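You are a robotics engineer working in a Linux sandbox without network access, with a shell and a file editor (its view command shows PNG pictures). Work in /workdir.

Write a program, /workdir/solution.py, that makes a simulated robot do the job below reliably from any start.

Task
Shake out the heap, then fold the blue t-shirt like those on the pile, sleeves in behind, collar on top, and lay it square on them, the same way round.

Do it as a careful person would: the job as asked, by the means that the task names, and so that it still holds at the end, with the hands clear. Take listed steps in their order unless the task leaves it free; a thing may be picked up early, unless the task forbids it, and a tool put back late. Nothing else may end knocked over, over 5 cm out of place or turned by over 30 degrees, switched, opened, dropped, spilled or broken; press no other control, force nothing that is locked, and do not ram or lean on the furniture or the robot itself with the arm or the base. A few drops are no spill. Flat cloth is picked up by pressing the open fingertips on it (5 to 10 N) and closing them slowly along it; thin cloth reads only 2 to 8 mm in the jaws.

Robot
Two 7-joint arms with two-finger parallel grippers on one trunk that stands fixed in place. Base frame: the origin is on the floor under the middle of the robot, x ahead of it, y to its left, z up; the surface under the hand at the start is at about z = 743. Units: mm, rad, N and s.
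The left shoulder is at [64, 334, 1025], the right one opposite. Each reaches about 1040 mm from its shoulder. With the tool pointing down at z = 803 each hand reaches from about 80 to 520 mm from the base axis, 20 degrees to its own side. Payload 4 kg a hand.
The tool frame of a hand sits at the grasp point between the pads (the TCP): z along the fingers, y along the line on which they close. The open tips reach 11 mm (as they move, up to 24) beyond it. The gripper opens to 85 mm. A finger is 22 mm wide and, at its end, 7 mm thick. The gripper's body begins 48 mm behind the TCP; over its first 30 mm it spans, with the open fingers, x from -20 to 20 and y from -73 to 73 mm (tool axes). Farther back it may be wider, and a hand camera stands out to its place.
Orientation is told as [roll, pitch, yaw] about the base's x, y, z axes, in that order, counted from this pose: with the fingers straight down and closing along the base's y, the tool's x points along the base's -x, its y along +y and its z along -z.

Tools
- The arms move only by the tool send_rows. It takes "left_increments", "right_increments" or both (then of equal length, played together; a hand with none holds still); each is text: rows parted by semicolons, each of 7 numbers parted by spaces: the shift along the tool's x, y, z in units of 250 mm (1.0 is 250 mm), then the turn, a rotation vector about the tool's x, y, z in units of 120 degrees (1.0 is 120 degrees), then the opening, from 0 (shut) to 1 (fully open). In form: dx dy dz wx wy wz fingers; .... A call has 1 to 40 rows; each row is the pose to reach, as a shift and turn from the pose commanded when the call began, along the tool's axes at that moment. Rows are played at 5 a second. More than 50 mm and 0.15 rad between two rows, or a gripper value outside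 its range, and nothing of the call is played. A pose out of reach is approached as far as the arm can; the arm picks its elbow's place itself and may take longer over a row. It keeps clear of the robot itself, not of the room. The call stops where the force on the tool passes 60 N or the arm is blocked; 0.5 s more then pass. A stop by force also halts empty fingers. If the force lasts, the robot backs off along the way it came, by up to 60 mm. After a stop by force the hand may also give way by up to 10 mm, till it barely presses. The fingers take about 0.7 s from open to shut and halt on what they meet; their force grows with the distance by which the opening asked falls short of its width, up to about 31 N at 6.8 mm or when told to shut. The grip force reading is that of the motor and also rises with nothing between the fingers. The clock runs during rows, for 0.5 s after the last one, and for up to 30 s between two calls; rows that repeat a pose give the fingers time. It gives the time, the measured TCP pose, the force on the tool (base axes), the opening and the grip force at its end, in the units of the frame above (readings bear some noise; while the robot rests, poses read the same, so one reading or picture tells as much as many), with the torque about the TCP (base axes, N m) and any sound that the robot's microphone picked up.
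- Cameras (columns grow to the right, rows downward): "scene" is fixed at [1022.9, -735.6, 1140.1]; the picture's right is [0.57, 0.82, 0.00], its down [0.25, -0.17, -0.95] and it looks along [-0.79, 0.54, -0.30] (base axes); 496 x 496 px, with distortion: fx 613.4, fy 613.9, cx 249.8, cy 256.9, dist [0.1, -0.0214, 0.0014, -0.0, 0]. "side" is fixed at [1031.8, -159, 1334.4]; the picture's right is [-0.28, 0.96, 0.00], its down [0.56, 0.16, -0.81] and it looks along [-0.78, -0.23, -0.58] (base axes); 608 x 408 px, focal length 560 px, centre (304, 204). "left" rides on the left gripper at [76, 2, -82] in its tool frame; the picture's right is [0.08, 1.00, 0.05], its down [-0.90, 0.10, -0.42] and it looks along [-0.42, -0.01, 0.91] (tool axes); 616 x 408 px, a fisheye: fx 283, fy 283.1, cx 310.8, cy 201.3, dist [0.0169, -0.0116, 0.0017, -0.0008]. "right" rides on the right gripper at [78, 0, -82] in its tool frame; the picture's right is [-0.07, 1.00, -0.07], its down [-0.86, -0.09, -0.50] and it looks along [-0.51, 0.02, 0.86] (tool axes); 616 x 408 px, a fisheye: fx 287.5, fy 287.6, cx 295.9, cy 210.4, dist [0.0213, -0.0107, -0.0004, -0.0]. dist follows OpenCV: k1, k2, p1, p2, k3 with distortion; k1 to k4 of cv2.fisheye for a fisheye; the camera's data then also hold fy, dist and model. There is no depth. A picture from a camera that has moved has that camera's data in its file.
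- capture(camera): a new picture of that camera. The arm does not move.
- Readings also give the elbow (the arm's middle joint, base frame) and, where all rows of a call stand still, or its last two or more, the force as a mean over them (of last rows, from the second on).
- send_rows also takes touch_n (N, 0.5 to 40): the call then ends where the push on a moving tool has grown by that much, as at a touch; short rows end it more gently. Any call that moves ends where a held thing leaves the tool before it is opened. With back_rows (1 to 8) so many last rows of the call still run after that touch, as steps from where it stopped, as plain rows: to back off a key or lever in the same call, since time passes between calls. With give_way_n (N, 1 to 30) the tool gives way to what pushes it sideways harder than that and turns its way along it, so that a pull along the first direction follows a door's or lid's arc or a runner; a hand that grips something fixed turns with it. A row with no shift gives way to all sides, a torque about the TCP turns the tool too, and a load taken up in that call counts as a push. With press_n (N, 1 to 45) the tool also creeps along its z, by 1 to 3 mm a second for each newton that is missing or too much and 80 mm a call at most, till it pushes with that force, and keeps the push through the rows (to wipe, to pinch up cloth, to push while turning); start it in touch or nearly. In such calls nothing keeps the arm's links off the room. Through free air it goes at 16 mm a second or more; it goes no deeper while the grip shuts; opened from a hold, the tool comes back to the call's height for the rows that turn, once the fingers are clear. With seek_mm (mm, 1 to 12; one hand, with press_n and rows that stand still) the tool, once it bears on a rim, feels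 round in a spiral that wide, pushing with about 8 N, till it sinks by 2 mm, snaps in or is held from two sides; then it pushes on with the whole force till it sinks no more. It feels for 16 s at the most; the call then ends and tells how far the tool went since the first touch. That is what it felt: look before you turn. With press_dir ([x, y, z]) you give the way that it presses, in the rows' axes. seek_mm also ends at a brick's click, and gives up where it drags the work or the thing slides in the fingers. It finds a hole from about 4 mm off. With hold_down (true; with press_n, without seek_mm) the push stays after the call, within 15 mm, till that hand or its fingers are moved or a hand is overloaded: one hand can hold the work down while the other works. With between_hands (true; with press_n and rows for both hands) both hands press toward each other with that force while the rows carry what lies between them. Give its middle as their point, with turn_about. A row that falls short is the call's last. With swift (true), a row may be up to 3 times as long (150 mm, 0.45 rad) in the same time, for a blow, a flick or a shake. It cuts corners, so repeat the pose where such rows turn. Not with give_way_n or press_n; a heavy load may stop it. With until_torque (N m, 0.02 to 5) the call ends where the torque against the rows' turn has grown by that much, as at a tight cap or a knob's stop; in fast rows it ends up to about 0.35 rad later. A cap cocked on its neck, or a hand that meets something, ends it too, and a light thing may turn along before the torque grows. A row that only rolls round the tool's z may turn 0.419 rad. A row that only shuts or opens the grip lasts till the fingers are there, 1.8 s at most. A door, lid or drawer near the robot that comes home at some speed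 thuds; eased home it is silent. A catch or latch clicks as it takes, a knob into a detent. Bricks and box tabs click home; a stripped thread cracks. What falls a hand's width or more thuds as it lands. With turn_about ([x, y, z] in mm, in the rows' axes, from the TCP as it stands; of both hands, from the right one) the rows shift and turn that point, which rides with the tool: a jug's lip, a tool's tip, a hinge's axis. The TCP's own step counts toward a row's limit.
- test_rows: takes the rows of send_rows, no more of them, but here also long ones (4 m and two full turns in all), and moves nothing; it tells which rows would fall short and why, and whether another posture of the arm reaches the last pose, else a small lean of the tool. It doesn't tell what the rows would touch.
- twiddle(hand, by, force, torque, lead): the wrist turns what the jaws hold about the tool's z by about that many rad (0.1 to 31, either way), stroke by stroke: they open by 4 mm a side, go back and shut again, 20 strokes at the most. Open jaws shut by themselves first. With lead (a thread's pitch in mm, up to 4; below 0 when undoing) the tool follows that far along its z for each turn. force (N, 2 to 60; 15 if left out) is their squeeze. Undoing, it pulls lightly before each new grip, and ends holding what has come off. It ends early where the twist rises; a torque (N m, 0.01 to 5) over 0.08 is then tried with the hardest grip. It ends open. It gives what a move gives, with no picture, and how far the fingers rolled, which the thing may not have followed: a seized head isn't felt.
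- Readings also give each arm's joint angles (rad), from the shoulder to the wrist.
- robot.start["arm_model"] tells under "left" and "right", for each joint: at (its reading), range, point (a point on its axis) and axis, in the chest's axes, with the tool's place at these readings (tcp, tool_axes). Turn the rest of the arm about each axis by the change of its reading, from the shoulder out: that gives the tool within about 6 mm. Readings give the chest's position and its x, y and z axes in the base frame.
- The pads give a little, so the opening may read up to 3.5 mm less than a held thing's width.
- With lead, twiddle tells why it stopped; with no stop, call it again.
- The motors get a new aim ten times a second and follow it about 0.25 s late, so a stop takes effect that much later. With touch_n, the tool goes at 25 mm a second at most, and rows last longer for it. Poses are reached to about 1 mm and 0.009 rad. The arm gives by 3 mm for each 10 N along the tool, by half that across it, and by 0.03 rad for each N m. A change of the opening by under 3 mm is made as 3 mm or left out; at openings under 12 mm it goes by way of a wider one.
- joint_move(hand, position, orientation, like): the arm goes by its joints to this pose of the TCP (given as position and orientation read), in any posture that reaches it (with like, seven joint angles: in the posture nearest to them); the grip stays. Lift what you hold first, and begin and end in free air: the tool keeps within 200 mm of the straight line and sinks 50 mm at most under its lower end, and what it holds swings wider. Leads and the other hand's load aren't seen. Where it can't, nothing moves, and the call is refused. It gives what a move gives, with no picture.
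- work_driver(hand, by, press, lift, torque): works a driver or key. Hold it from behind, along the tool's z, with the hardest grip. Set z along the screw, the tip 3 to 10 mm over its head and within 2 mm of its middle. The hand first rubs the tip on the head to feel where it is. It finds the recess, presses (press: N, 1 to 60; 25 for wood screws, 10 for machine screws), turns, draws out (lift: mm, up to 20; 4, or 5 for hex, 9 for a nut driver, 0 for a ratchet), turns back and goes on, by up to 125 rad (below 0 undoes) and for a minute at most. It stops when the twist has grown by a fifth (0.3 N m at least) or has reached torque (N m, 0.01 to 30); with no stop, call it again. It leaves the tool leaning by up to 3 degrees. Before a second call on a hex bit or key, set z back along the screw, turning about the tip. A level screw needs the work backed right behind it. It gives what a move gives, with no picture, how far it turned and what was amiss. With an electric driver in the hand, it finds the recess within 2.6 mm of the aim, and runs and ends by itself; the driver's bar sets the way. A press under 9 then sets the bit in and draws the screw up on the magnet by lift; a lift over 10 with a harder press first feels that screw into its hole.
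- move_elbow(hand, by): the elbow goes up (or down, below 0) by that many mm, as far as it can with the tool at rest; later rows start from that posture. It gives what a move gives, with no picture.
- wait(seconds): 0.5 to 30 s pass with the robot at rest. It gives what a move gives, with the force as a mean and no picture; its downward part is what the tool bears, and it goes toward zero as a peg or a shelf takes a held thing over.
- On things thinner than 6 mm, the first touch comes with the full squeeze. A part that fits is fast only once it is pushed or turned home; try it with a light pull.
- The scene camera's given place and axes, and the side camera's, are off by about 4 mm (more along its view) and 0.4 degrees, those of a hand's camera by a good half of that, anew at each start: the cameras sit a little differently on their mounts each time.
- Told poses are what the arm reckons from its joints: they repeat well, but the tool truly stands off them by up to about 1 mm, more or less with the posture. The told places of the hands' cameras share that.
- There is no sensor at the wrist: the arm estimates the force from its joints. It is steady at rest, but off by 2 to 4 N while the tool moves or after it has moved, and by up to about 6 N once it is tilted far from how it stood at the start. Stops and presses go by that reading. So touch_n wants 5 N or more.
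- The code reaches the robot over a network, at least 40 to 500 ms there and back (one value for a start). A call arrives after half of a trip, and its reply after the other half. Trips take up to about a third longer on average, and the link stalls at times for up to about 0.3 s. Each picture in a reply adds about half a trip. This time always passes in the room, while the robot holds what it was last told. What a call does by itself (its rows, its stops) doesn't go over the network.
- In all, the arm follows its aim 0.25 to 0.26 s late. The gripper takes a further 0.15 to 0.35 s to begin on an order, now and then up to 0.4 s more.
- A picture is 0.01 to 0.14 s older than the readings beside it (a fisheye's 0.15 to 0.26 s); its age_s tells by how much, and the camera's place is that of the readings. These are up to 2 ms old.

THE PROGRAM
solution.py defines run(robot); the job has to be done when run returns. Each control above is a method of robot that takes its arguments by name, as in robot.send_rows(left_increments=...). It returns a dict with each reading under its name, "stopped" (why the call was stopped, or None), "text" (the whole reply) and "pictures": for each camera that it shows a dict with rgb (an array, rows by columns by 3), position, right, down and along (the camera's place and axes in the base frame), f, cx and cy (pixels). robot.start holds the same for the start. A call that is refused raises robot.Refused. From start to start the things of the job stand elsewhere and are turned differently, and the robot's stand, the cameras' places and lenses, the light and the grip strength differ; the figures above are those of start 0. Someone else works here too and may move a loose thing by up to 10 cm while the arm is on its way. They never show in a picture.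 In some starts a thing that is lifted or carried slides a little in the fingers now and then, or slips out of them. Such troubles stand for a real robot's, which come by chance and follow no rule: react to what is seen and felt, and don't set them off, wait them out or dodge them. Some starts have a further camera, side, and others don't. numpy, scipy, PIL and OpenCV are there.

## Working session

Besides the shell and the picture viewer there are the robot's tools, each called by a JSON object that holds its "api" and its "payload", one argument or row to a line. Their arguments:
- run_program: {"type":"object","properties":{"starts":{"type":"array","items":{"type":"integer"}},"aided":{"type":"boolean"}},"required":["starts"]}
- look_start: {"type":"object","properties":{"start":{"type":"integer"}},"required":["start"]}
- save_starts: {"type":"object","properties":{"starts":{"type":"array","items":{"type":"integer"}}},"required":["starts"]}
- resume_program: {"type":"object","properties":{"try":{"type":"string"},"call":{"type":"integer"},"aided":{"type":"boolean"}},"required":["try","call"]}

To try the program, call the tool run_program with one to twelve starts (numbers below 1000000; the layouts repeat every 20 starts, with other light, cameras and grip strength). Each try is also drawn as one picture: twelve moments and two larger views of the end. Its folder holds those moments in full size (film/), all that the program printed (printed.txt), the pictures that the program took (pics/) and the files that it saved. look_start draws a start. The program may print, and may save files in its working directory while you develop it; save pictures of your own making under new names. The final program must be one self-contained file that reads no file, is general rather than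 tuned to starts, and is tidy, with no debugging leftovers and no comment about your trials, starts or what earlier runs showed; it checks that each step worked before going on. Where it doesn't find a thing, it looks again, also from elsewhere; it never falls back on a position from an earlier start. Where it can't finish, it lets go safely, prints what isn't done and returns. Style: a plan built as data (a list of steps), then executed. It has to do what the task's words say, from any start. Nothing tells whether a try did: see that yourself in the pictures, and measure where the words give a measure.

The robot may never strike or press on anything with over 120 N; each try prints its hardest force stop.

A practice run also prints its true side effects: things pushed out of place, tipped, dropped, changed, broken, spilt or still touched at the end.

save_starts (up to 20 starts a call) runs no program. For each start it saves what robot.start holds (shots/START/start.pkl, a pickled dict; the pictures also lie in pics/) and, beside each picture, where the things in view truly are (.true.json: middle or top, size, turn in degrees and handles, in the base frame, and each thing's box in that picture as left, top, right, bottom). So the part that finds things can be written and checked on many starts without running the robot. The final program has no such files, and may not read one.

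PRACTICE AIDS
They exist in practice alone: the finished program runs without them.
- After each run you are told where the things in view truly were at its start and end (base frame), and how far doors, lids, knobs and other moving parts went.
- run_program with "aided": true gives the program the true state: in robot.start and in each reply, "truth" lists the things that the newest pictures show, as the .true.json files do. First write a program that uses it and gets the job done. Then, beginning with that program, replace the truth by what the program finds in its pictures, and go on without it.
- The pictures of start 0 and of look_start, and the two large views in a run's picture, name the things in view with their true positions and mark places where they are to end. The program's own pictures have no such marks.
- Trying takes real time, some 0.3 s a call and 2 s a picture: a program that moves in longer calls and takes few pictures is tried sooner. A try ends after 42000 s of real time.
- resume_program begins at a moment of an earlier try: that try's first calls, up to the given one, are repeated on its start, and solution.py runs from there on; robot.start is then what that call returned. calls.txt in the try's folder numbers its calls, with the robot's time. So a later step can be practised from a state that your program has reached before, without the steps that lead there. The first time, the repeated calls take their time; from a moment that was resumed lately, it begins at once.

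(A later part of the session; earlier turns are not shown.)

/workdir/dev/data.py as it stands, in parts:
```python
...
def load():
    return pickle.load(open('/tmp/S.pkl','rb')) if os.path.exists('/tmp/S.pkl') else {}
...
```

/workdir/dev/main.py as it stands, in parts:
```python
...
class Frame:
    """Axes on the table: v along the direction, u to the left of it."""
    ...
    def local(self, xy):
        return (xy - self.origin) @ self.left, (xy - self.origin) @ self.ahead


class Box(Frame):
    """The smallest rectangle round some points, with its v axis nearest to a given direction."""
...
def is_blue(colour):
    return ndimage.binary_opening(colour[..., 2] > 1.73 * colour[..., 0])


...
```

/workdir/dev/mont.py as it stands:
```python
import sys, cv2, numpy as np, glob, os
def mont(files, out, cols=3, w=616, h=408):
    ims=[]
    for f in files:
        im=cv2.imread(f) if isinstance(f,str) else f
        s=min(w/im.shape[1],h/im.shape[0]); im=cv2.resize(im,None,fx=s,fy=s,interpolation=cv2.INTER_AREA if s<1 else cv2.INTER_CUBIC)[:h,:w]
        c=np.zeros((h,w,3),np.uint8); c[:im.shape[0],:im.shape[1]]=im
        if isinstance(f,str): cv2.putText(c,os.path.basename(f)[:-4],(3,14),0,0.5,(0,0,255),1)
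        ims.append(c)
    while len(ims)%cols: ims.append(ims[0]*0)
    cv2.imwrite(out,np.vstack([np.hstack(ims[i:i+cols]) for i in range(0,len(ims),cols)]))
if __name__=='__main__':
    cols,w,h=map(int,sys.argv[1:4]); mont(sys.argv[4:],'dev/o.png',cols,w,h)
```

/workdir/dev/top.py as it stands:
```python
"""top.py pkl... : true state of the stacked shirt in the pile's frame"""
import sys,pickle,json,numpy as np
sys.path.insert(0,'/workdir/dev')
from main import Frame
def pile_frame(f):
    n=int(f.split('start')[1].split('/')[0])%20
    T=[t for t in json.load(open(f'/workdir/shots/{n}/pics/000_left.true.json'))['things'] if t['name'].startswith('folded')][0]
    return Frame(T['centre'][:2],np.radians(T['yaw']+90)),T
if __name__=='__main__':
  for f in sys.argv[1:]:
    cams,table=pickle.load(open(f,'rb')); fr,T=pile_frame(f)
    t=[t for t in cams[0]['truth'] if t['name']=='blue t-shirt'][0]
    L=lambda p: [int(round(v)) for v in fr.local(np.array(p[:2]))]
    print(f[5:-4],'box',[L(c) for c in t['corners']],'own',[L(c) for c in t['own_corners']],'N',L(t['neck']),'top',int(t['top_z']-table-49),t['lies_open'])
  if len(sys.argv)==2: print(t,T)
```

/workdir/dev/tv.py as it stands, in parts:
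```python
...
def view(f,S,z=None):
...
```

```bash
cd /workdir; cat dev/h.py; cat dev/t4.py; cat dev/fake.py
```

```text
def setup(robot,table,edge,slope,pile,folded=True):
    job=Job(robot); job.table=table; job.table_edge=Frame((edge,-500),slope)
    job.pile=job.view_pile(np.array(pile,float),table+40)
    job.expected=np.array(pile)+(60,-380); s=job.survey()
    b=Box(s.outline,FACING+np.pi); job.body=Frame(b.place(0,-b.length/2-8),b.direction); note('strip',b.width,b.length)
    return job
def T(job,tag,*cams,fr=None):
    for c in cams or('scene',): r=job.arms.robot.capture(camera=c)
    for t in r.get('truth') or []:
        if t['name']=='blue t-shirt':
            fr=fr or job.body
            note('  T',tag,[[int(v) for v in (*fr.local(np.array(c[:2])),c[2]-job.table)] for c in t['own_corners'][:2]+[t['neck'],job.arms.pose['right'].tips]],t['top_z']-job.table)
def hem(self,back):
        arms, body, shirt = self.arms, self.body, self.shirt
        left, right = (shirt.half_widths(body, side, (50, 230, 300, 375)) for side in (1, -1))
        middle = (left - right) / 2
        apart = np.clip((left[0] + right[0]) / 2 - 16, 64, 72)
        spots = [shirt.edge_point(body.place(middle[0] + side * apart, 10), -body.ahead) + body.ahead * 23 for side in (1, -1)]
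        self.collar = np.mean([shirt.edge_point(body.place(middle[1:].mean() + u, 405), body.ahead) for u in (-25, 25)], axis=0)
        arms.pinch(self.narrow_pair(spots, body.ahead, 32.0))
        pair = Pair(arms, SPLAY)
        start, end, facing = pair.centre + body.ahead * 16, self.collar - body.ahead * back, angle(-body.ahead)
        arms.move(*(pair.at(start + (end - start) * (1 - np.cos(np.pi * t)) / 2 + (pair.centre - start) * (1 - t) ** 3,
                            self.table + 0.4 * distance(start, end) * np.sin(np.pi * t) + 35 * t,
                            pair.facing + wrap(facing - pair.facing) * t) for t in np.linspace(0.1, 1, 10)))
        arms.release(pair.at(end, self.table + 35, facing, gap=40), pair.at(end + body.ahead * 10, self.table + 100, facing, gap=40))
        self.expected = body.place(0, 320)
        packet = Box(self.survey(height=14).outline, body.direction)
        note('packet', np.array(body.local(packet.origin)), np.degrees(wrap(packet.direction - body.direction)), packet.width, packet.length, np.array(body.local(self.collar)))
        T(self,'hem','side','scene')
import sys,pickle; sys.path.insert(0,'/workdir/dev')
import base
from base import *
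from mont import mont
X0,Y0=base.MAP_X,base.MAP_Y
import os
def fine(f,r=int(os.environ.get("R",270))):
    cams,table=pickle.load(open(f,'rb'))[:2]
    t=[t for t in cams[-1]['truth'] if t['name']=='blue t-shirt'][0]
    C=np.array(t['corners'])[:,:2]; cx,cy=(C.min(0)+C.max(0))/2
    base.MAP_X,base.MAP_Y=np.meshgrid(np.arange(cx+r,cx-r,-1.),np.arange(cy+r,cy-r,-1.),indexing='ij')
    fl=[flatten(c,table+6) for c in cams]
    k=np.argmax([s*st for _,s,st in fl],0)
    im=np.choose(k[...,None],[f[0] for f in fl])
    im=np.clip(im*(150/np.percentile(im[...,1],60)),0,255).astype('u1')[...,::-1].copy()
    for nm,c in zip('HhsSN',t['own_corners']+[t['neck']]):
        q=(int(cy+r-c[1]),int(cx+r-c[0])); cv2.circle(im,q,2,(0,0,255),-1); cv2.putText(im,nm,q,0,0.7,(0,0,255),2)
    cv2.putText(im,f[5:-4].replace('start',''),(3,16),0,0.6,(0,0,200),1)
    return im
if __name__=='__main__':
    w=int(sys.argv[2]); mont([fine(f) for f in sys.argv[3:]],'/workdir/dev/o.png',int(sys.argv[1]),w,w)
"""Kinematic stand-in with drawn pictures and a scripted cloth: catches crashes and unreachable poses."""
import pickle, json, numpy as np, sys, os, importlib.util, inspect, cv2
from scipy.spatial.transform import Rotation as Rot
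sp=importlib.util.spec_from_file_location('sol','/workdir/solution.py'); m=importlib.util.module_from_spec(sp); sp.loader.exec_module(m)
D=np.diag([-1.,1,-1])
class Fake:
    class Refused(Exception): pass
    def __init__(s,n=0):
        s.start=pickle.load(open(f'/workdir/shots/{n}/start.pkl','rb')); s.n=n
        T={t['name']:t for t in json.load(open(f'/workdir/shots/{n}/pics/000_left.true.json'))['things'][::-1]}
        s.cur=dict(s.start); s.table=T['pile board']['foot_top_z'][0]
        s.pile=m.Frame(T['pile board']['centre'][:2],np.radians(T['pile board']['yaw']+90))
        s.edge=[(290,0),(277,0),(320,.05),(345,.11),(280,0),(320,.02),(260,-.08),(370,.11),(240,-.1),(300,.04),(255,-.09),(295,-.05),(360,.11),(250,-.12),(335,.03),(365,.12),(385,.13),(350,.11),(310,.05),(310,0)][n]
        s.poly=np.array([(-80,-90),(90,-70),(70,90),(-70,70)])+s.pile.origin+(0,-330); s.motif=None; s.top=49; s.kv=-5
        c=s.start['pictures']['right']; p,R=s.tool('right'); s.mount={k:R.T@(np.array(c[k])-(p if k=='position' else 0)) for k in('position','right','down','along')}
        v,u=np.indices(c['rgb'].shape[:2]); x,y=(u-c['cx'])/c['f'],(v-c['cy'])/c['fy']; r=np.hypot(x,y)+1e-9; th=r
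        for _ in range(5): th=r/np.polyval([*c['dist'][::-1],1],th**2)
        s.rays=np.dstack([x/r*np.sin(th),y/r*np.sin(th),np.cos(th)])
    def tool(s,h): return np.array(s.cur[h+'_position']),Rot.from_euler('xyz',s.cur[h+'_orientation']).as_matrix()@D
    def move_elbow(s,**kw): return s.cur
    def test_rows(s,**kw): return {'text':'every row is in reach'}
    def send_rows(s,swift=False,touch_n=None,**kw):
        s.cur=dict(s.cur); s.cur['stopped']=None; lens=set()
        for h in ('left','right'):
            t=kw.get(h+'_increments')
            if not t: continue
            rows=np.array([[float(v) for v in r.split()] for r in t.split(';')]); assert len(rows)<=40; lens.add(len(rows)); assert 0<=rows[:,6].min() and rows[:,6].max()<=1
            p,R=p0,R0=s.tool(h)
            for r in rows:
                q=p0+R0@r[:3]*250; Q=R0@Rot.from_rotvec(r[3:6]*np.radians(120)).as_matrix()
                k=3 if swift else 1
                assert np.linalg.norm(q-p)<=50*k and Rot.from_matrix(R.T@Q).magnitude()<=0.15*k,(h,np.linalg.norm(q-p),Rot.from_matrix(R.T@Q).magnitude())
                p,R=q,Q
                floor=s.table+24+(49 if np.linalg.norm(p[:2]-s.pile.origin)<80 else 0)
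                if touch_n and (p[2]<floor or p[2]>1000 and np.linalg.norm(p-p0)>25):
                    s.cur['stopped']='the force on the tool changed by as much as was asked'; p[2]=max(p[2],floor); break
            s.cur[h+'_position']=list(p); s.cur[h+'_orientation']=list(Rot.from_matrix(R@D).as_euler('xyz')); s.cur[h+'_gripper_width']=round(max(4,r[6]*85),1)
        assert len(lens)==1
        s.cur['clock']+=len(rows)*.2+.7
        return s.cur
    def capture(s,camera):
        if camera!='right': return s.cur
        c=dict(s.start['pictures']['right']); p,R=s.tool('right')
        for k,v in s.mount.items(): c[k]=R@v+(p if k=='position' else 0)
        d=s.rays@np.array([c['right'],c['down'],c['along']]); e=c['position']
        on=lambda z: e[:2]+d[...,:2]*((z-e[2])/np.minimum(d[...,2],-1e-3))[...,None]
        im=np.zeros(d.shape,'u1')+np.array((150,145,130),'u1'); P=on(s.table); im[P[...,0]<s.edge[0]+(-500-P[...,1])*s.edge[1]]=220
        def rect(f,z,w,l,col,v0=0): u,v=f.local(on(s.table+z)); im[(abs(u)<w/2)&(abs(v-v0)<l/2)]=col
        rect(s.pile,8,230,280,(170,120,80))
        if s.poly is not None:
            g=cv2.fillPoly(np.zeros(m.MAP_X.shape,'u1'),[np.column_stack(m.to_cell(s.poly)[::-1])],1); im[g[m.to_cell(on(s.table+6))]>0]=(50,100,170)
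            if s.motif is not None: rect(m.Frame(s.motif,0),6,50,50,(240,120,40))
        rect(s.pile,s.top,178,212,(50,100,170)); rect(s.pile,s.top,50,50,(240,120,40),s.kv); rect(s.pile,s.top,6,40,(200,200,220),s.kv-70)
        return dict(s.cur,pictures={'right':dict(c,rgb=im)})
def play(n):
    f=Fake(n); real=m.Job.survey; rel=m.Arms.release; last={}
    def release(a,*w,**k):
        last.update({h:a.pose[h].tips[:2] for h in m.HANDS})
        S=inspect.stack(); fr=S[2] if S[1].function=='let_go' else S[1]
        if fr.function=='stack': f.poly=None; f.top=70; f.kv=-5
        change(fr)
        return rel(a,*w,**k)
    def change(fr):
        L=fr.frame.f_locals; j=L['self']
        if fr.function=='trail': t=m.Frame(last['right'],m.FACING); f.poly=np.array([t.place(*q) for q in((-20,0),(150,70),(370,70),(400,-60),(150,-70))]); f.motif=None
        if fr.function=='lay_out':
            t=m.Frame(last['left'],m.FACING); hold=L['hold'] or (m.HOLDS[int(os.environ.get('H',[1,4,3,7,5,9,1][n%7]))] if last.get('n') else None); last['n']=1
            if hold:
                u,v=m.Frame(hold[0],m.angle(np.subtract(*hold[:2]))-np.pi/2).local(np.vstack([m.PATTERN,m.MOTIF])); k_=np.sign(v.mean())
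                W=np.array([t.place(x+(0 if hold[0][1]==399 else 15),y*k_-22) for x,y in zip(u,v)]); f.poly=W[:-1]; f.motif=W[-1] if k_>0 else None
            else: f.poly=np.array([t.place(*q) for q in((15,-15),(-130,270),(-330,140),(-440,-10))])
        if fr.function in('fold_over','fold_hem'):
            u,v=j.body.local(m.resample(f.poly,10))
            if fr.function=='fold_hem': v=np.maximum(v,220)
            else: k_=np.sign(L['outward']@j.body.left); u=k_*np.minimum(k_*u,np.where((v<60)&(L['height']==25),125,90))
            f.poly=np.array([j.body.place(*q) for q in zip(u,v)])
    m.Arms.release=release
    m.run(f); m.Job.survey=real; m.Arms.release=rel
if __name__=='__main__':
    for n in map(int,sys.argv[1:]):
        os.system(f'rm -rf /tmp/fk/{n}'); os.makedirs(f'/tmp/fk/{n}'); os.chdir(f'/tmp/fk/{n}'); print(n,end=' '); play(n)
```

```bash
cd /workdir; cat > dev/pk.py <<'EOF'
"""pk.py COLS SIZE rundirs... : face-down packets in the packet frame, beside the stacked result"""
import sys,pickle,glob,numpy as np,cv2
sys.path.insert(0,'/workdir/dev')
import main as m
from mont import mont
from top import pile_frame
def warp(c,fr,z,S):
    g=(np.arange(S)-S/2)*-320/S; V,U=np.meshgrid(g,g,indexing='ij')
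    P=fr.origin+U[...,None]*fr.left+V[...,None]*fr.ahead
    rays=np.dstack([P,np.full(U.shape,z)])-c['position']
    x,y,d=(rays@c[k] for k in('right','down','along')); off=np.hypot(x,y)+1e-9; th=np.arctan2(off,d)
    s=th*np.polyval([*c['dist'][::-1],1],th**2)/off
    im=cv2.remap(c['rgb'][...,::-1],(c['f']*x*s+c['cx']).astype('f4'),(c['fy']*y*s+c['cy']).astype('f4'),cv2.INTER_CUBIC).copy()
    return im,P
out=[]
S=int(sys.argv[2])
px=lambda u,v:(int(S/2-u*S/320),int(S/2-v*S/320))
for d in sys.argv[3:]:
  for top in sorted(glob.glob(d+'/top*.pkl')):
    n=int(top[-6:-4]); f=f'{d}/map{n-1:02d}.pkl'
    cams,table=pickle.load(open(f,'rb')); c=cams[0]
    t=[t for t in c['truth'] if t['name']=='blue t-shirt'][0]
    fr=m.Frame(t['centre'][:2],0.5); im,P=warp(c,fr,table+14,S)
    col=(im[...,::-1]+6.)/np.median(np.vstack([im[:10].reshape(-1,3),im[:,-10:].reshape(-1,3)])[:,::-1]+6.,0)
    from scipy import ndimage
    lab,_=ndimage.label(ndimage.binary_fill_holes(m.is_blue(col))); mask=lab==lab[S//2,S//2]
    fr=m.Box(P[mask],0.5); im,P=warp(c,fr,table+14,S)
    cv2.rectangle(im,px(fr.width/2,fr.length/2),px(-fr.width/2,-fr.length/2),(0,255,0),1)
    for nme,p in zip('hhssN',t['own_corners']+[t['neck']]): cv2.putText(im,nme,tuple(np.add(px(*fr.local(np.array(p[:2]))),(-4,4))),0,0.45,(0,255,255),1)
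    cv2.putText(im,d[-12:],(3,14),0,0.5,(0,0,255),1)
    import tv
    out+= [im[::-1].copy(),tv.view(top,S)]
mont(out,'/workdir/dev/o.png',int(sys.argv[1]),S,S)
EOF
python3 dev/pk.py 4 400 runs/035*
```

```text
(no output)
```

View /workdir/dev/o.png

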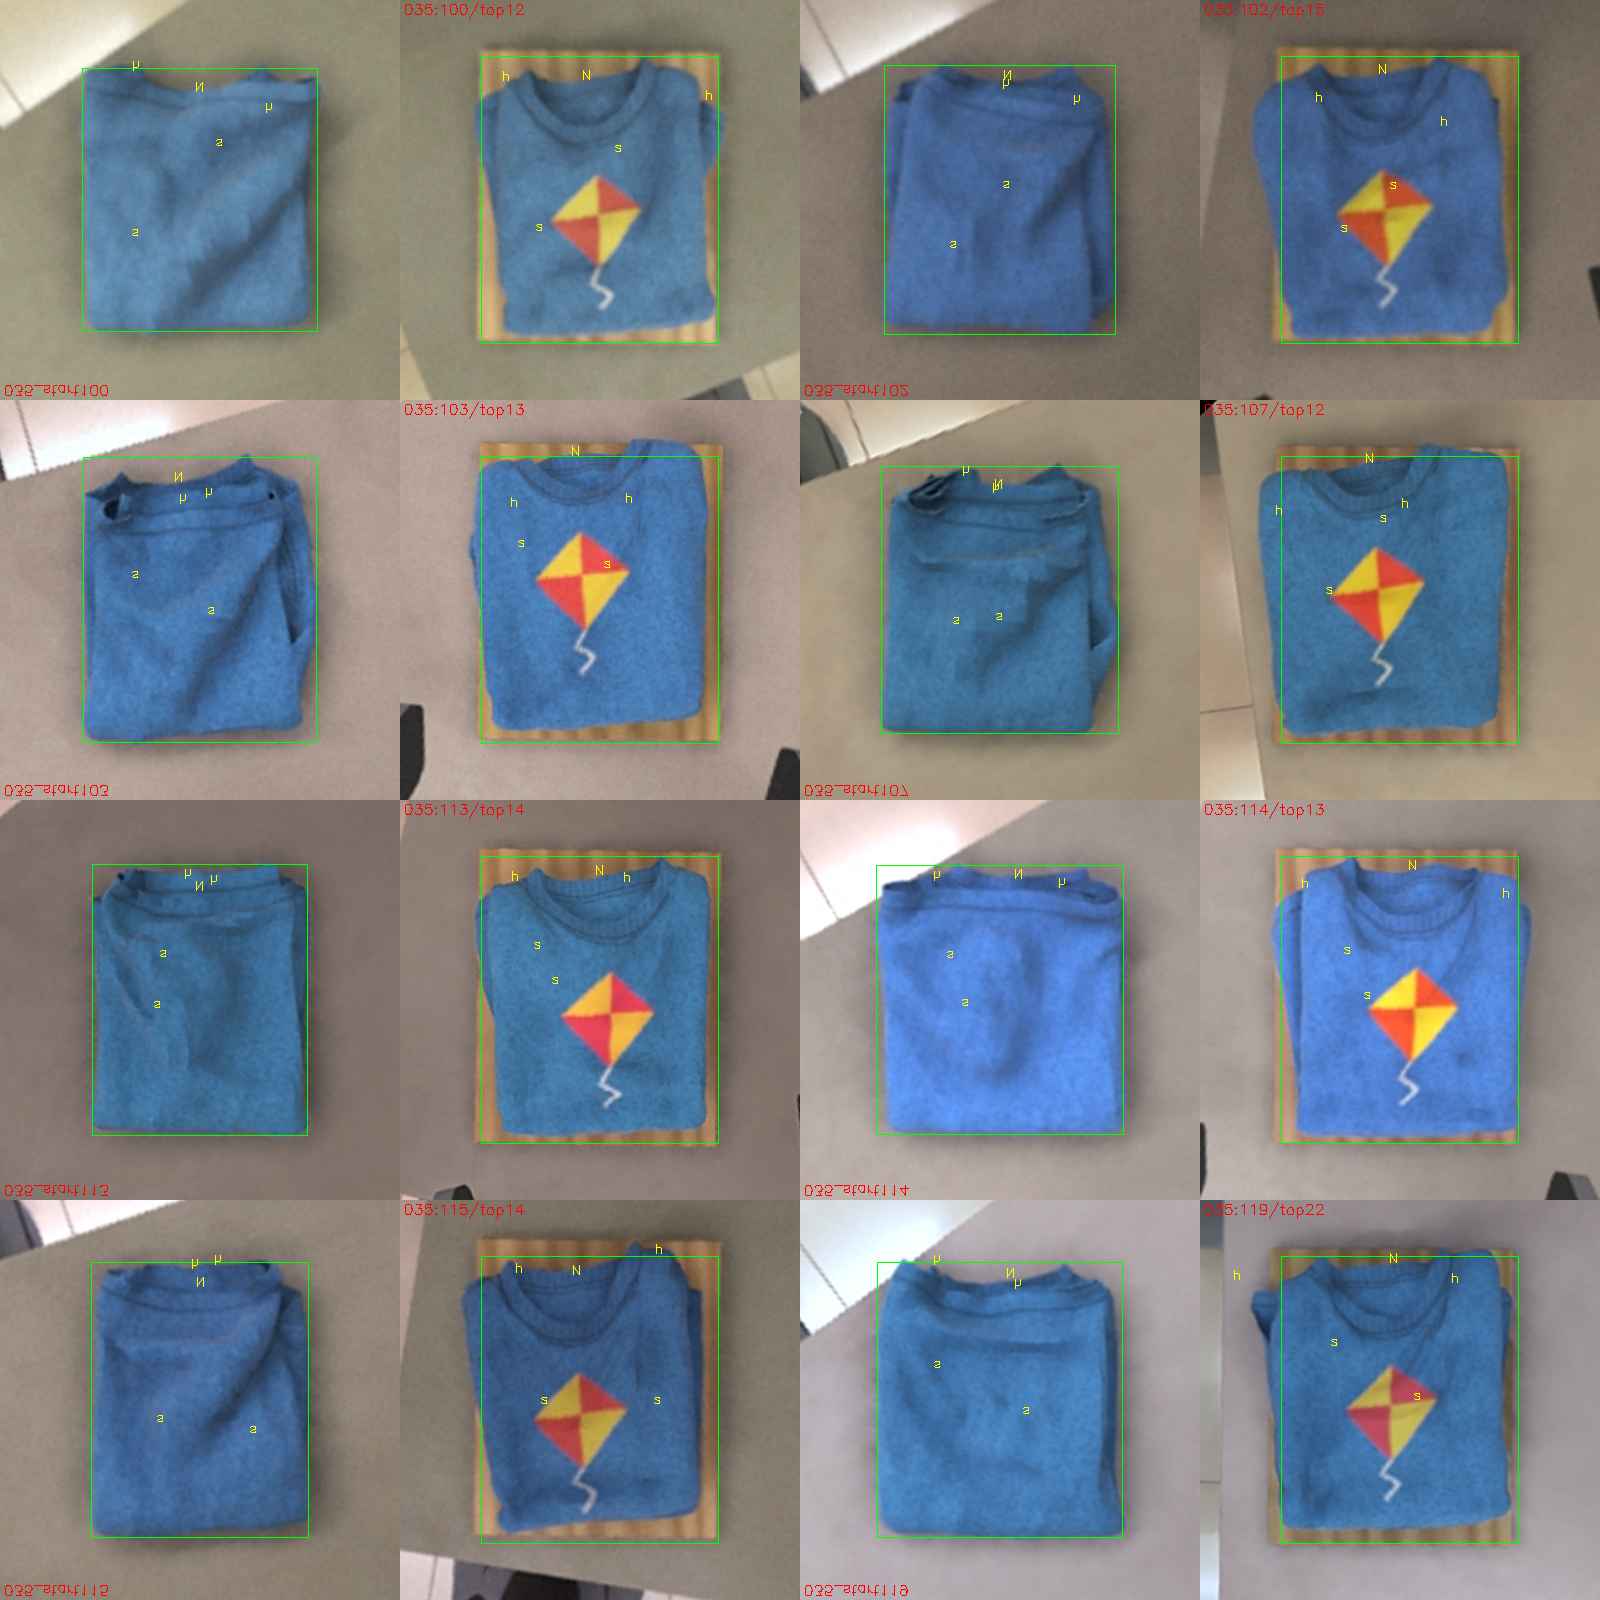

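```bash
cd /workdir; R=290 python3 dev/t4.py 6 300 runs/035_start105/map{17,18,19,20,21,22}.pkl runs/035_start111/map{09,10,14,15,16,17,18,19,20,21}.pkl runs/035_start110/map{05,06,07,08,09,11,12,13}.pkl; grep -h '^fit' runs/035_start111/log.txt | tail -8
```

```text
fit 14 7.42 0.83 True -156.98 1.56 80.09 140.04 189.27
fit 15 5.66 0.92 False 27.32 13.46 153.53 139.76 196.36
fit 16 3.83 0.96 False 25.22 12.41 153.10 146.56 198.04
fit 17 3.57 0.97 True -151.54 -10.35 147.12 147.06 233.92
fit 18 8.64 0.84 False 24.36 -5.91 0.00 148.14 186.54
fit 19 8.45 0.88 False 29.67 -25.19 0.00 143.07 188.05
fit 20 9.13 0.86 False 30.43 -0.79 0.00 154.30 178.41
fit 21 9.19 0.89 False 33.77 7.89 0.00 151.81 193.78
```

View /workdir/dev/o.png

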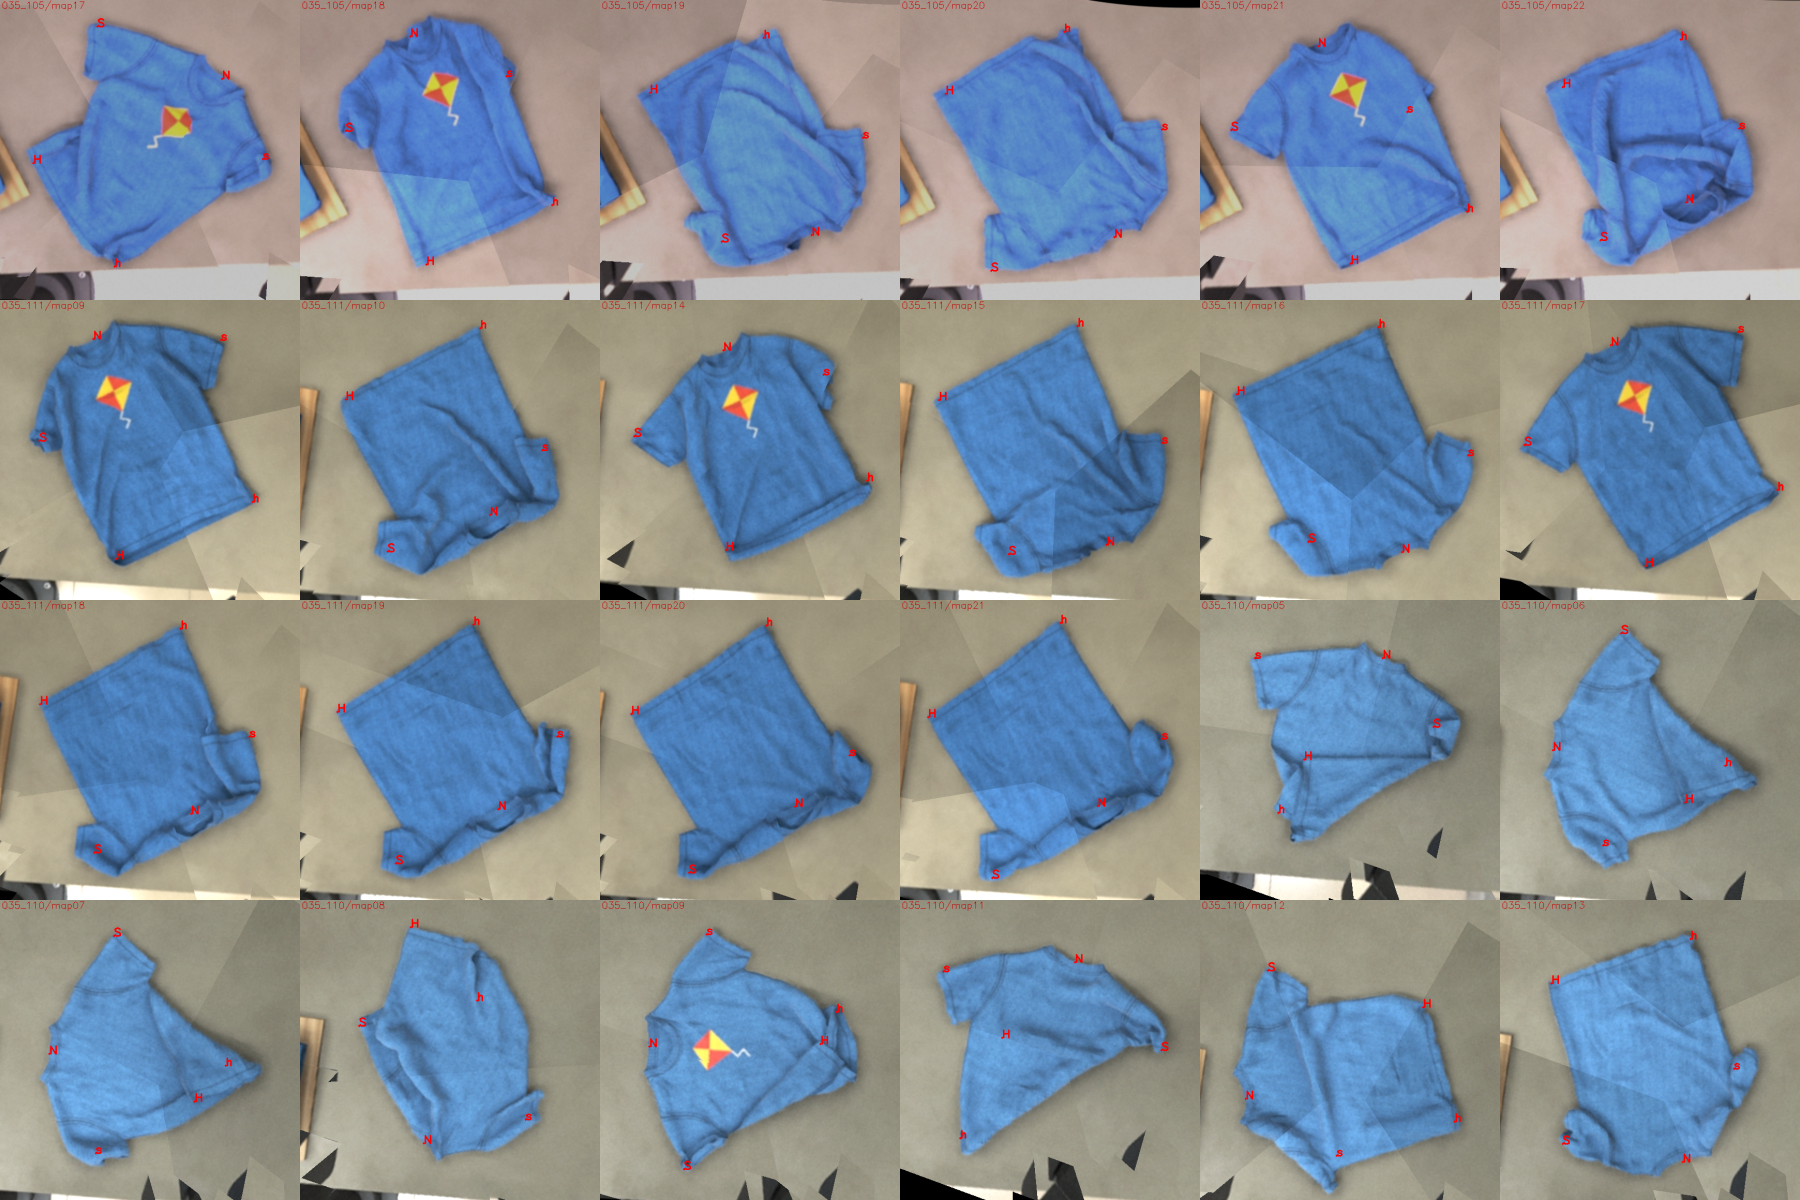

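```bash
cd /workdir; cp dev/main.py dev/main_035.py; python3 - <<'EOF'
import glob,re,numpy as np
for f in sorted(glob.glob('runs/*/log.txt')):
    P=[list(map(float,m)) for m in re.findall(r'^pile \[ *([-\d.]+) +([-\d.]+) *\]',open(f).read(),re.M)]
    if len(P)>2:
        P=np.array(P[1:]); d=np.linalg.norm(P-P[0],axis=1)
        if d.max()>20: print(f,np.round(d).astype(int))
EOF
for n in 100 114 119 113; do echo $n; grep -E '^(side|sleeve|corner|dragged|packet)' runs/035_start$n/log.txt; grep -A12 'STEP lay it' runs/035_start$n/log.txt | grep ' l\[' | sed -n 5,7p; done
```

```text
runs/023_start98/log.txt [ 0  0  1  0  1  0  0  2 37  1  4]
runs/027_start60/log.txt [ 0  8 26 17]
100
side -1 [147.1 145.8 144.3 143.9 146.9 147.9 194.4 183.4 171.1 120.4]
sleeve 316 94.49
dragged -0.27
side -1 [95.5 92.3 90.4 88.9 87.  84.5 80.3 80.5 79.4 77.4]
side 1 [150.4 150.9 150.  150.2 150.2 151.7 194.4 215.2 241.5 200.2]
sleeve 316 129.94
dragged 1.08
side 1 [85.8 87.3 88.  87.8 87.8 86.3 83.7 86.9 86.  86.7]
packet [ 463.2 -483.8] 0.71 186.72 209.19 0.90
  405 R2318 l[483, -403, 738] e14 F9.9 w8.4 J0.3,0.6,0.1 r[549, -499, 740] e11 F13.1 w8.4 J0.2,0.7,-0.4 
  412 R2455 l[678, -51, 953] e1 F-1.1 w7.2 J-0.1,1.5,1.6 r[639, -160, 953] e1 F-1.0 w7.2 J0.3,1.4,-2.0 
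  416 R2538 l[474, 23, 807] e1 F1.0 w7.2 J-0.2,0.8,2.1 r[435, -86, 807] e1 F0.7 w7.2 J0.2,0.7,-2.1 
114
side -1 [155.6 155.9 155.  151.6 152.2 152.6 195.5 193.8 181.9 159.2]
sleeve 316 103.41
dragged -0.27
side -1 [95.7 95.1 94.5 93.4 91.1 89.8 87.  86.7 86.9 86.4]
side 1 [156.6 153.7 154.  155.8 158.9 161.7 209.3 241.9 239.8 187.3]
sleeve 316 155.95
dragged 0.00
side 1 [95.6 96.2 96.3 94.1 91.7 87.5 89.5 91.6 91.2 92.2]
packet [ 448.7 -509.7] 2.55 195.66 212.53 0.94
  392 R2328 l[475, -430, 740] e12 F10.4 w8.5 J0.3,0.6,0.1 r[539, -527, 743] e11 F15.5 w8.9 J0.0,0.7,-0.6 
  399 R2448 l[696, 35, 955] e0 F-0.8 w8.1 J0.1,0.9,1.0 r[760, -62, 955] e2 F0.0 w7.0 J-0.0,1.4,-1.4 
  403 R2516 l[515, -86, 809] e0 F2.2 w8.1 J-0.1,0.1,1.0 r[580, -182, 809] e2 F1.0 w7.0 J-0.1,0.9,-1.3 
119
side -1 [158.4 158.9 157.3 156.4 155.9 156.5 204.5 219.1 202.2 154. ]
sleeve 316 131.51
dragged 0.63
side -1 [106.4 106.1 102.4 102.  101.4  98.2  94.9  94.5  96.   91.7]
corner 34.57 15.65 5
dragged 4.89
side -1 [90.7 93.6 97.  99.4 98.7 96.  91.7 90.4 91.2 85.8]
side 1 [152.8 154.4 155.3 155.4 156.3 156.8 206.3 228.4 245.1 192.2]
sleeve 316 141.47
dragged 0.63
side 1 [114.9 111.7 103.2  95.5  91.7  83.7  88.   91.3  92.2  92.3]
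corner 41.87 15.37 5
dragged 1.88
side 1 [76.6 78.7 80.3 83.6 86.8 89.  89.9 92.6 92.9 92.6]
packet [ 455.3 -454.3] 4.67 193.76 218.94 0.91
  726 R3820 l[476, -372, 741] e12 F10.1 w7.2 J0.1,0.4,0.0 r[548, -463, 743] e11 F14.9 w7.2 J0.1,0.7,-0.6 
  734 R3901 l[716, 45, 953] e2 F0.0 w6.4 J-0.2,1.4,1.4 r[721, -71, 953] e2 F1.1 w6.4 J0.2,1.5,-1.9 
  737 R3944 l[499, 34, 807] e1 F3.8 w6.4 J-0.4,0.5,1.7 r[505, -82, 807] e4 F2.8 w6.8 J0.1,0.9,-2.0 
113
side -1 [153.9 155.2 154.  151.8 150.8 150.4 175.  183.6 189.3 154.9]
sleeve 316 96.97
dragged -0.06
side -1 [154.8 144.5 125.3 108.   89.7  85.1  83.9  84.4  86.7  89.6]
corner 82.42 1.96 5
dragged 0.98
side -1 [77.8 78.5 78.7 81.3 81.7 83.2 84.7 84.3 87.5 87. ]
side 1 [155.8 157.7 158.3 160.3 162.4 165.5 216.8 240.4 245.5 184.2]
sleeve 316 152.64
dragged 1.84
side 1 [113.4 159.6 142.2 114.8  92.8  81.3  83.5  84.8  86.9  87.5]
corner 87.20 7.75 5
dragged -2.69
side 1 [79.7 79.8 81.3 82.4 87.2 86.9 87.3 89.3 92.3 91.1]
packet [ 450.4 -563.3] 5.02 171.20 216.04 0.93
  406 R2535 l[477, -484, 738] e12 F7.0 w7.5 J0.1,0.5,-0.0 r[542, -580, 740] e11 F12.7 w7.2 J-0.1,0.8,-0.6 
  414 R2661 l[644, -80, 949] e2 F-2.3 w7.2 J-0.4,1.0,1.1 r[661, -195, 949] e1 F0.0 w6.7 J-0.1,1.5,-1.7 
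  417 R2721 l[430, -111, 803] e3 F1.2 w7.2 J-0.5,0.2,1.1 r[446, -226, 803] e3 F5.6 w6.7 J-0.1,0.6,-1.8 
```

```bash
cd /workdir; cat > dev/sd.py <<'EOF'
import glob,re,sys,numpy as np
for f in sorted(sum((glob.glob(f'/workdir/runs/{p}*/log.txt') for p in sys.argv[1:]),[])):
    out=''
    for l in open(f):
        if l.startswith('STEP fold in'): out+='\n'+f.split('/')[3].replace('_start',':')+' '
        elif l.startswith('side'):
            a=np.array(re.search(r'\[(.*)\]',l).group(1).split(),float).round().astype(int)
            out+=f'{a[[0,2,4,6,8]].tolist()} ' if not out.endswith(f.split('start')[1].split('/')[0]+' ') else f'{l.split()[1]:>2} '
        elif l.startswith(('sleeve','corner')): out+=l[0].upper()+str(int(float(l.split()[2 if l[0]=='s' else 1])))+' '
        elif l.startswith('packet'): out+=' P '+' '.join(l.split()[-3:])
    print(out,end='')
print()
EOF
python3 dev/sd.py 023 035; diff <(grep -A9 'def fold_sleeve' dev/main_023.py) <(grep -A9 'def fold_sleeve' dev/main.py)
```

```text
023:81 -1 S154 [103, 95, 93, 90, 91] C15 [96, 97, 95, 92, 92] C9 [93, 96, 95, 92, 92] 
023:81  1 S141 [158, 130, 113, 101, 95] C69 [90, 96, 102, 107, 101] S19 [96, 103, 107, 102, 103] S19 [98, 102, 101, 110, 104] S22 [99, 103, 105, 106, 108]  P [ 12.8 422.2]
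023:84 -1 S137 [100, 94, 89, 83, 83] C13 [86, 90, 91, 86, 85] 
023:84  1 S95 [157, 139, 119, 106, 94] C68 [91, 92, 95, 99, 97]  P [ 6.6 417.1]
023:85 -1 S107 [131, 121, 98, 91, 94] C60 [89, 92, 90, 89, 93] 
023:85  1 S103 [148, 146, 133, 119, 103] C61 [85, 92, 94, 94, 97]  P [ 1. 421.]
023:88 -1 S98 [98, 106, 100, 93, 94] C18 [80, 87, 92, 92, 96] 
023:88  1 S69 [142, 157, 136, 103, 104] C78 [93, 93, 93, 105, 104] S19 [94, 99, 94, 93, 98] C15 [80, 92, 97, 101, 103] S16 [86, 94, 94, 96, 104]  P [ 7.9 417.5]
023:89 -1 S122 [103, 97, 97, 93, 91] C16 [90, 98, 98, 95, 93] 
023:89  1 S140 [141, 119, 109, 101, 97] C52 [85, 92, 99, 101, 100] S14 [91, 97, 101, 98, 102] S15 [94, 99, 104, 104, 99] S18 [95, 97, 94, 104, 103]  P [ 8. 430.6]
023:92 -1 S133 [92, 89, 86, 84, 85] 
023:92  1 S135 [138, 129, 109, 100, 93] C49 [105, 101, 100, 98, 95] C19 [98, 100, 100, 101, 98] C11 [89, 100, 102, 104, 100] S17 [109, 106, 97, 97, 102]  P [ 14. 419.4]
023:94 -1 S88 [162, 152, 117, 90, 92] C76 
023:96 -1 S102 [97, 93, 95, 90, 91] 
023:96  1 S153 [136, 98, 81, 86, 90] C52 [88, 86, 84, 87, 90]  P [ -0.7 429.2]
023:97 -1 S147 [98, 96, 94, 87, 89] C11 [96, 99, 97, 89, 88] 
023:97  1 S138 [142, 119, 111, 102, 94] C59 [82, 92, 97, 99, 95] S13 [88, 94, 98, 98, 98] S14 [89, 95, 100, 102, 103] S16 [90, 97, 103, 105, 99]  P [ 11. 428.3]
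023:98 -1 S142 [107, 102, 95, 93, 94] C19 [97, 100, 98, 95, 92] 
023:98  1 S140 [151, 112, 104, 97, 97] C63 [87, 90, 95, 101, 100] S14 [94, 93, 96, 100, 106] S18 [93, 94, 100, 104, 102] S17 [96, 94, 98, 103, 106]  P [ 12.7 431.5]
035:100 -1 S94 [96, 90, 87, 80, 79] 
035:100  1 S129 [86, 88, 88, 84, 86]  P 186.72 209.19 0.90
035:102 -1 S91 [141, 142, 110, 80, 90] C87 [76, 80, 85, 82, 91] 
035:102  1 S134 [141, 118, 110, 100, 93] C69 [69, 78, 86, 91, 90]  P 183.18 212.03 0.90
035:103 -1 S103 -1 C81 [66, 64, 74, 79, 83] 
035:103  1 S103  1 C75 [76, 85, 90, 93, 105]  P 184.55 226.11 0.87
035:107 -1 S107 -1 C24 [85, 87, 85, 79, 80] 
035:107  1 S128 [153, 141, 126, 115, 104] C81 [71, 79, 88, 94, 104]  P 187.69 210.78 0.89
035:113 -1 S96 [155, 125, 90, 84, 87] C82 [78, 79, 82, 85, 88] 
035:113  1 S152 [113, 142, 93, 84, 87] C87 [80, 81, 87, 87, 92]  P 171.20 216.04 0.93
035:114 -1 S103 [96, 94, 91, 87, 87] 
035:114  1 S155 [96, 96, 92, 90, 91]  P 195.66 212.53 0.94
035:115 -1 S115 -1 C86 [64, 79, 82, 83, 85] 
035:115  1 S104 [155, 140, 93, 85, 88] C92 [83, 79, 84, 86, 91]  P 171.75 218.17 0.94
035:119 -1 S131 [106, 102, 101, 95, 96] C34 [91, 97, 99, 92, 91] 
035:119  1 S141 [115, 103, 92, 88, 92] C41 [77, 80, 87, 90, 93]  P 193.76 218.94 0.91
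```

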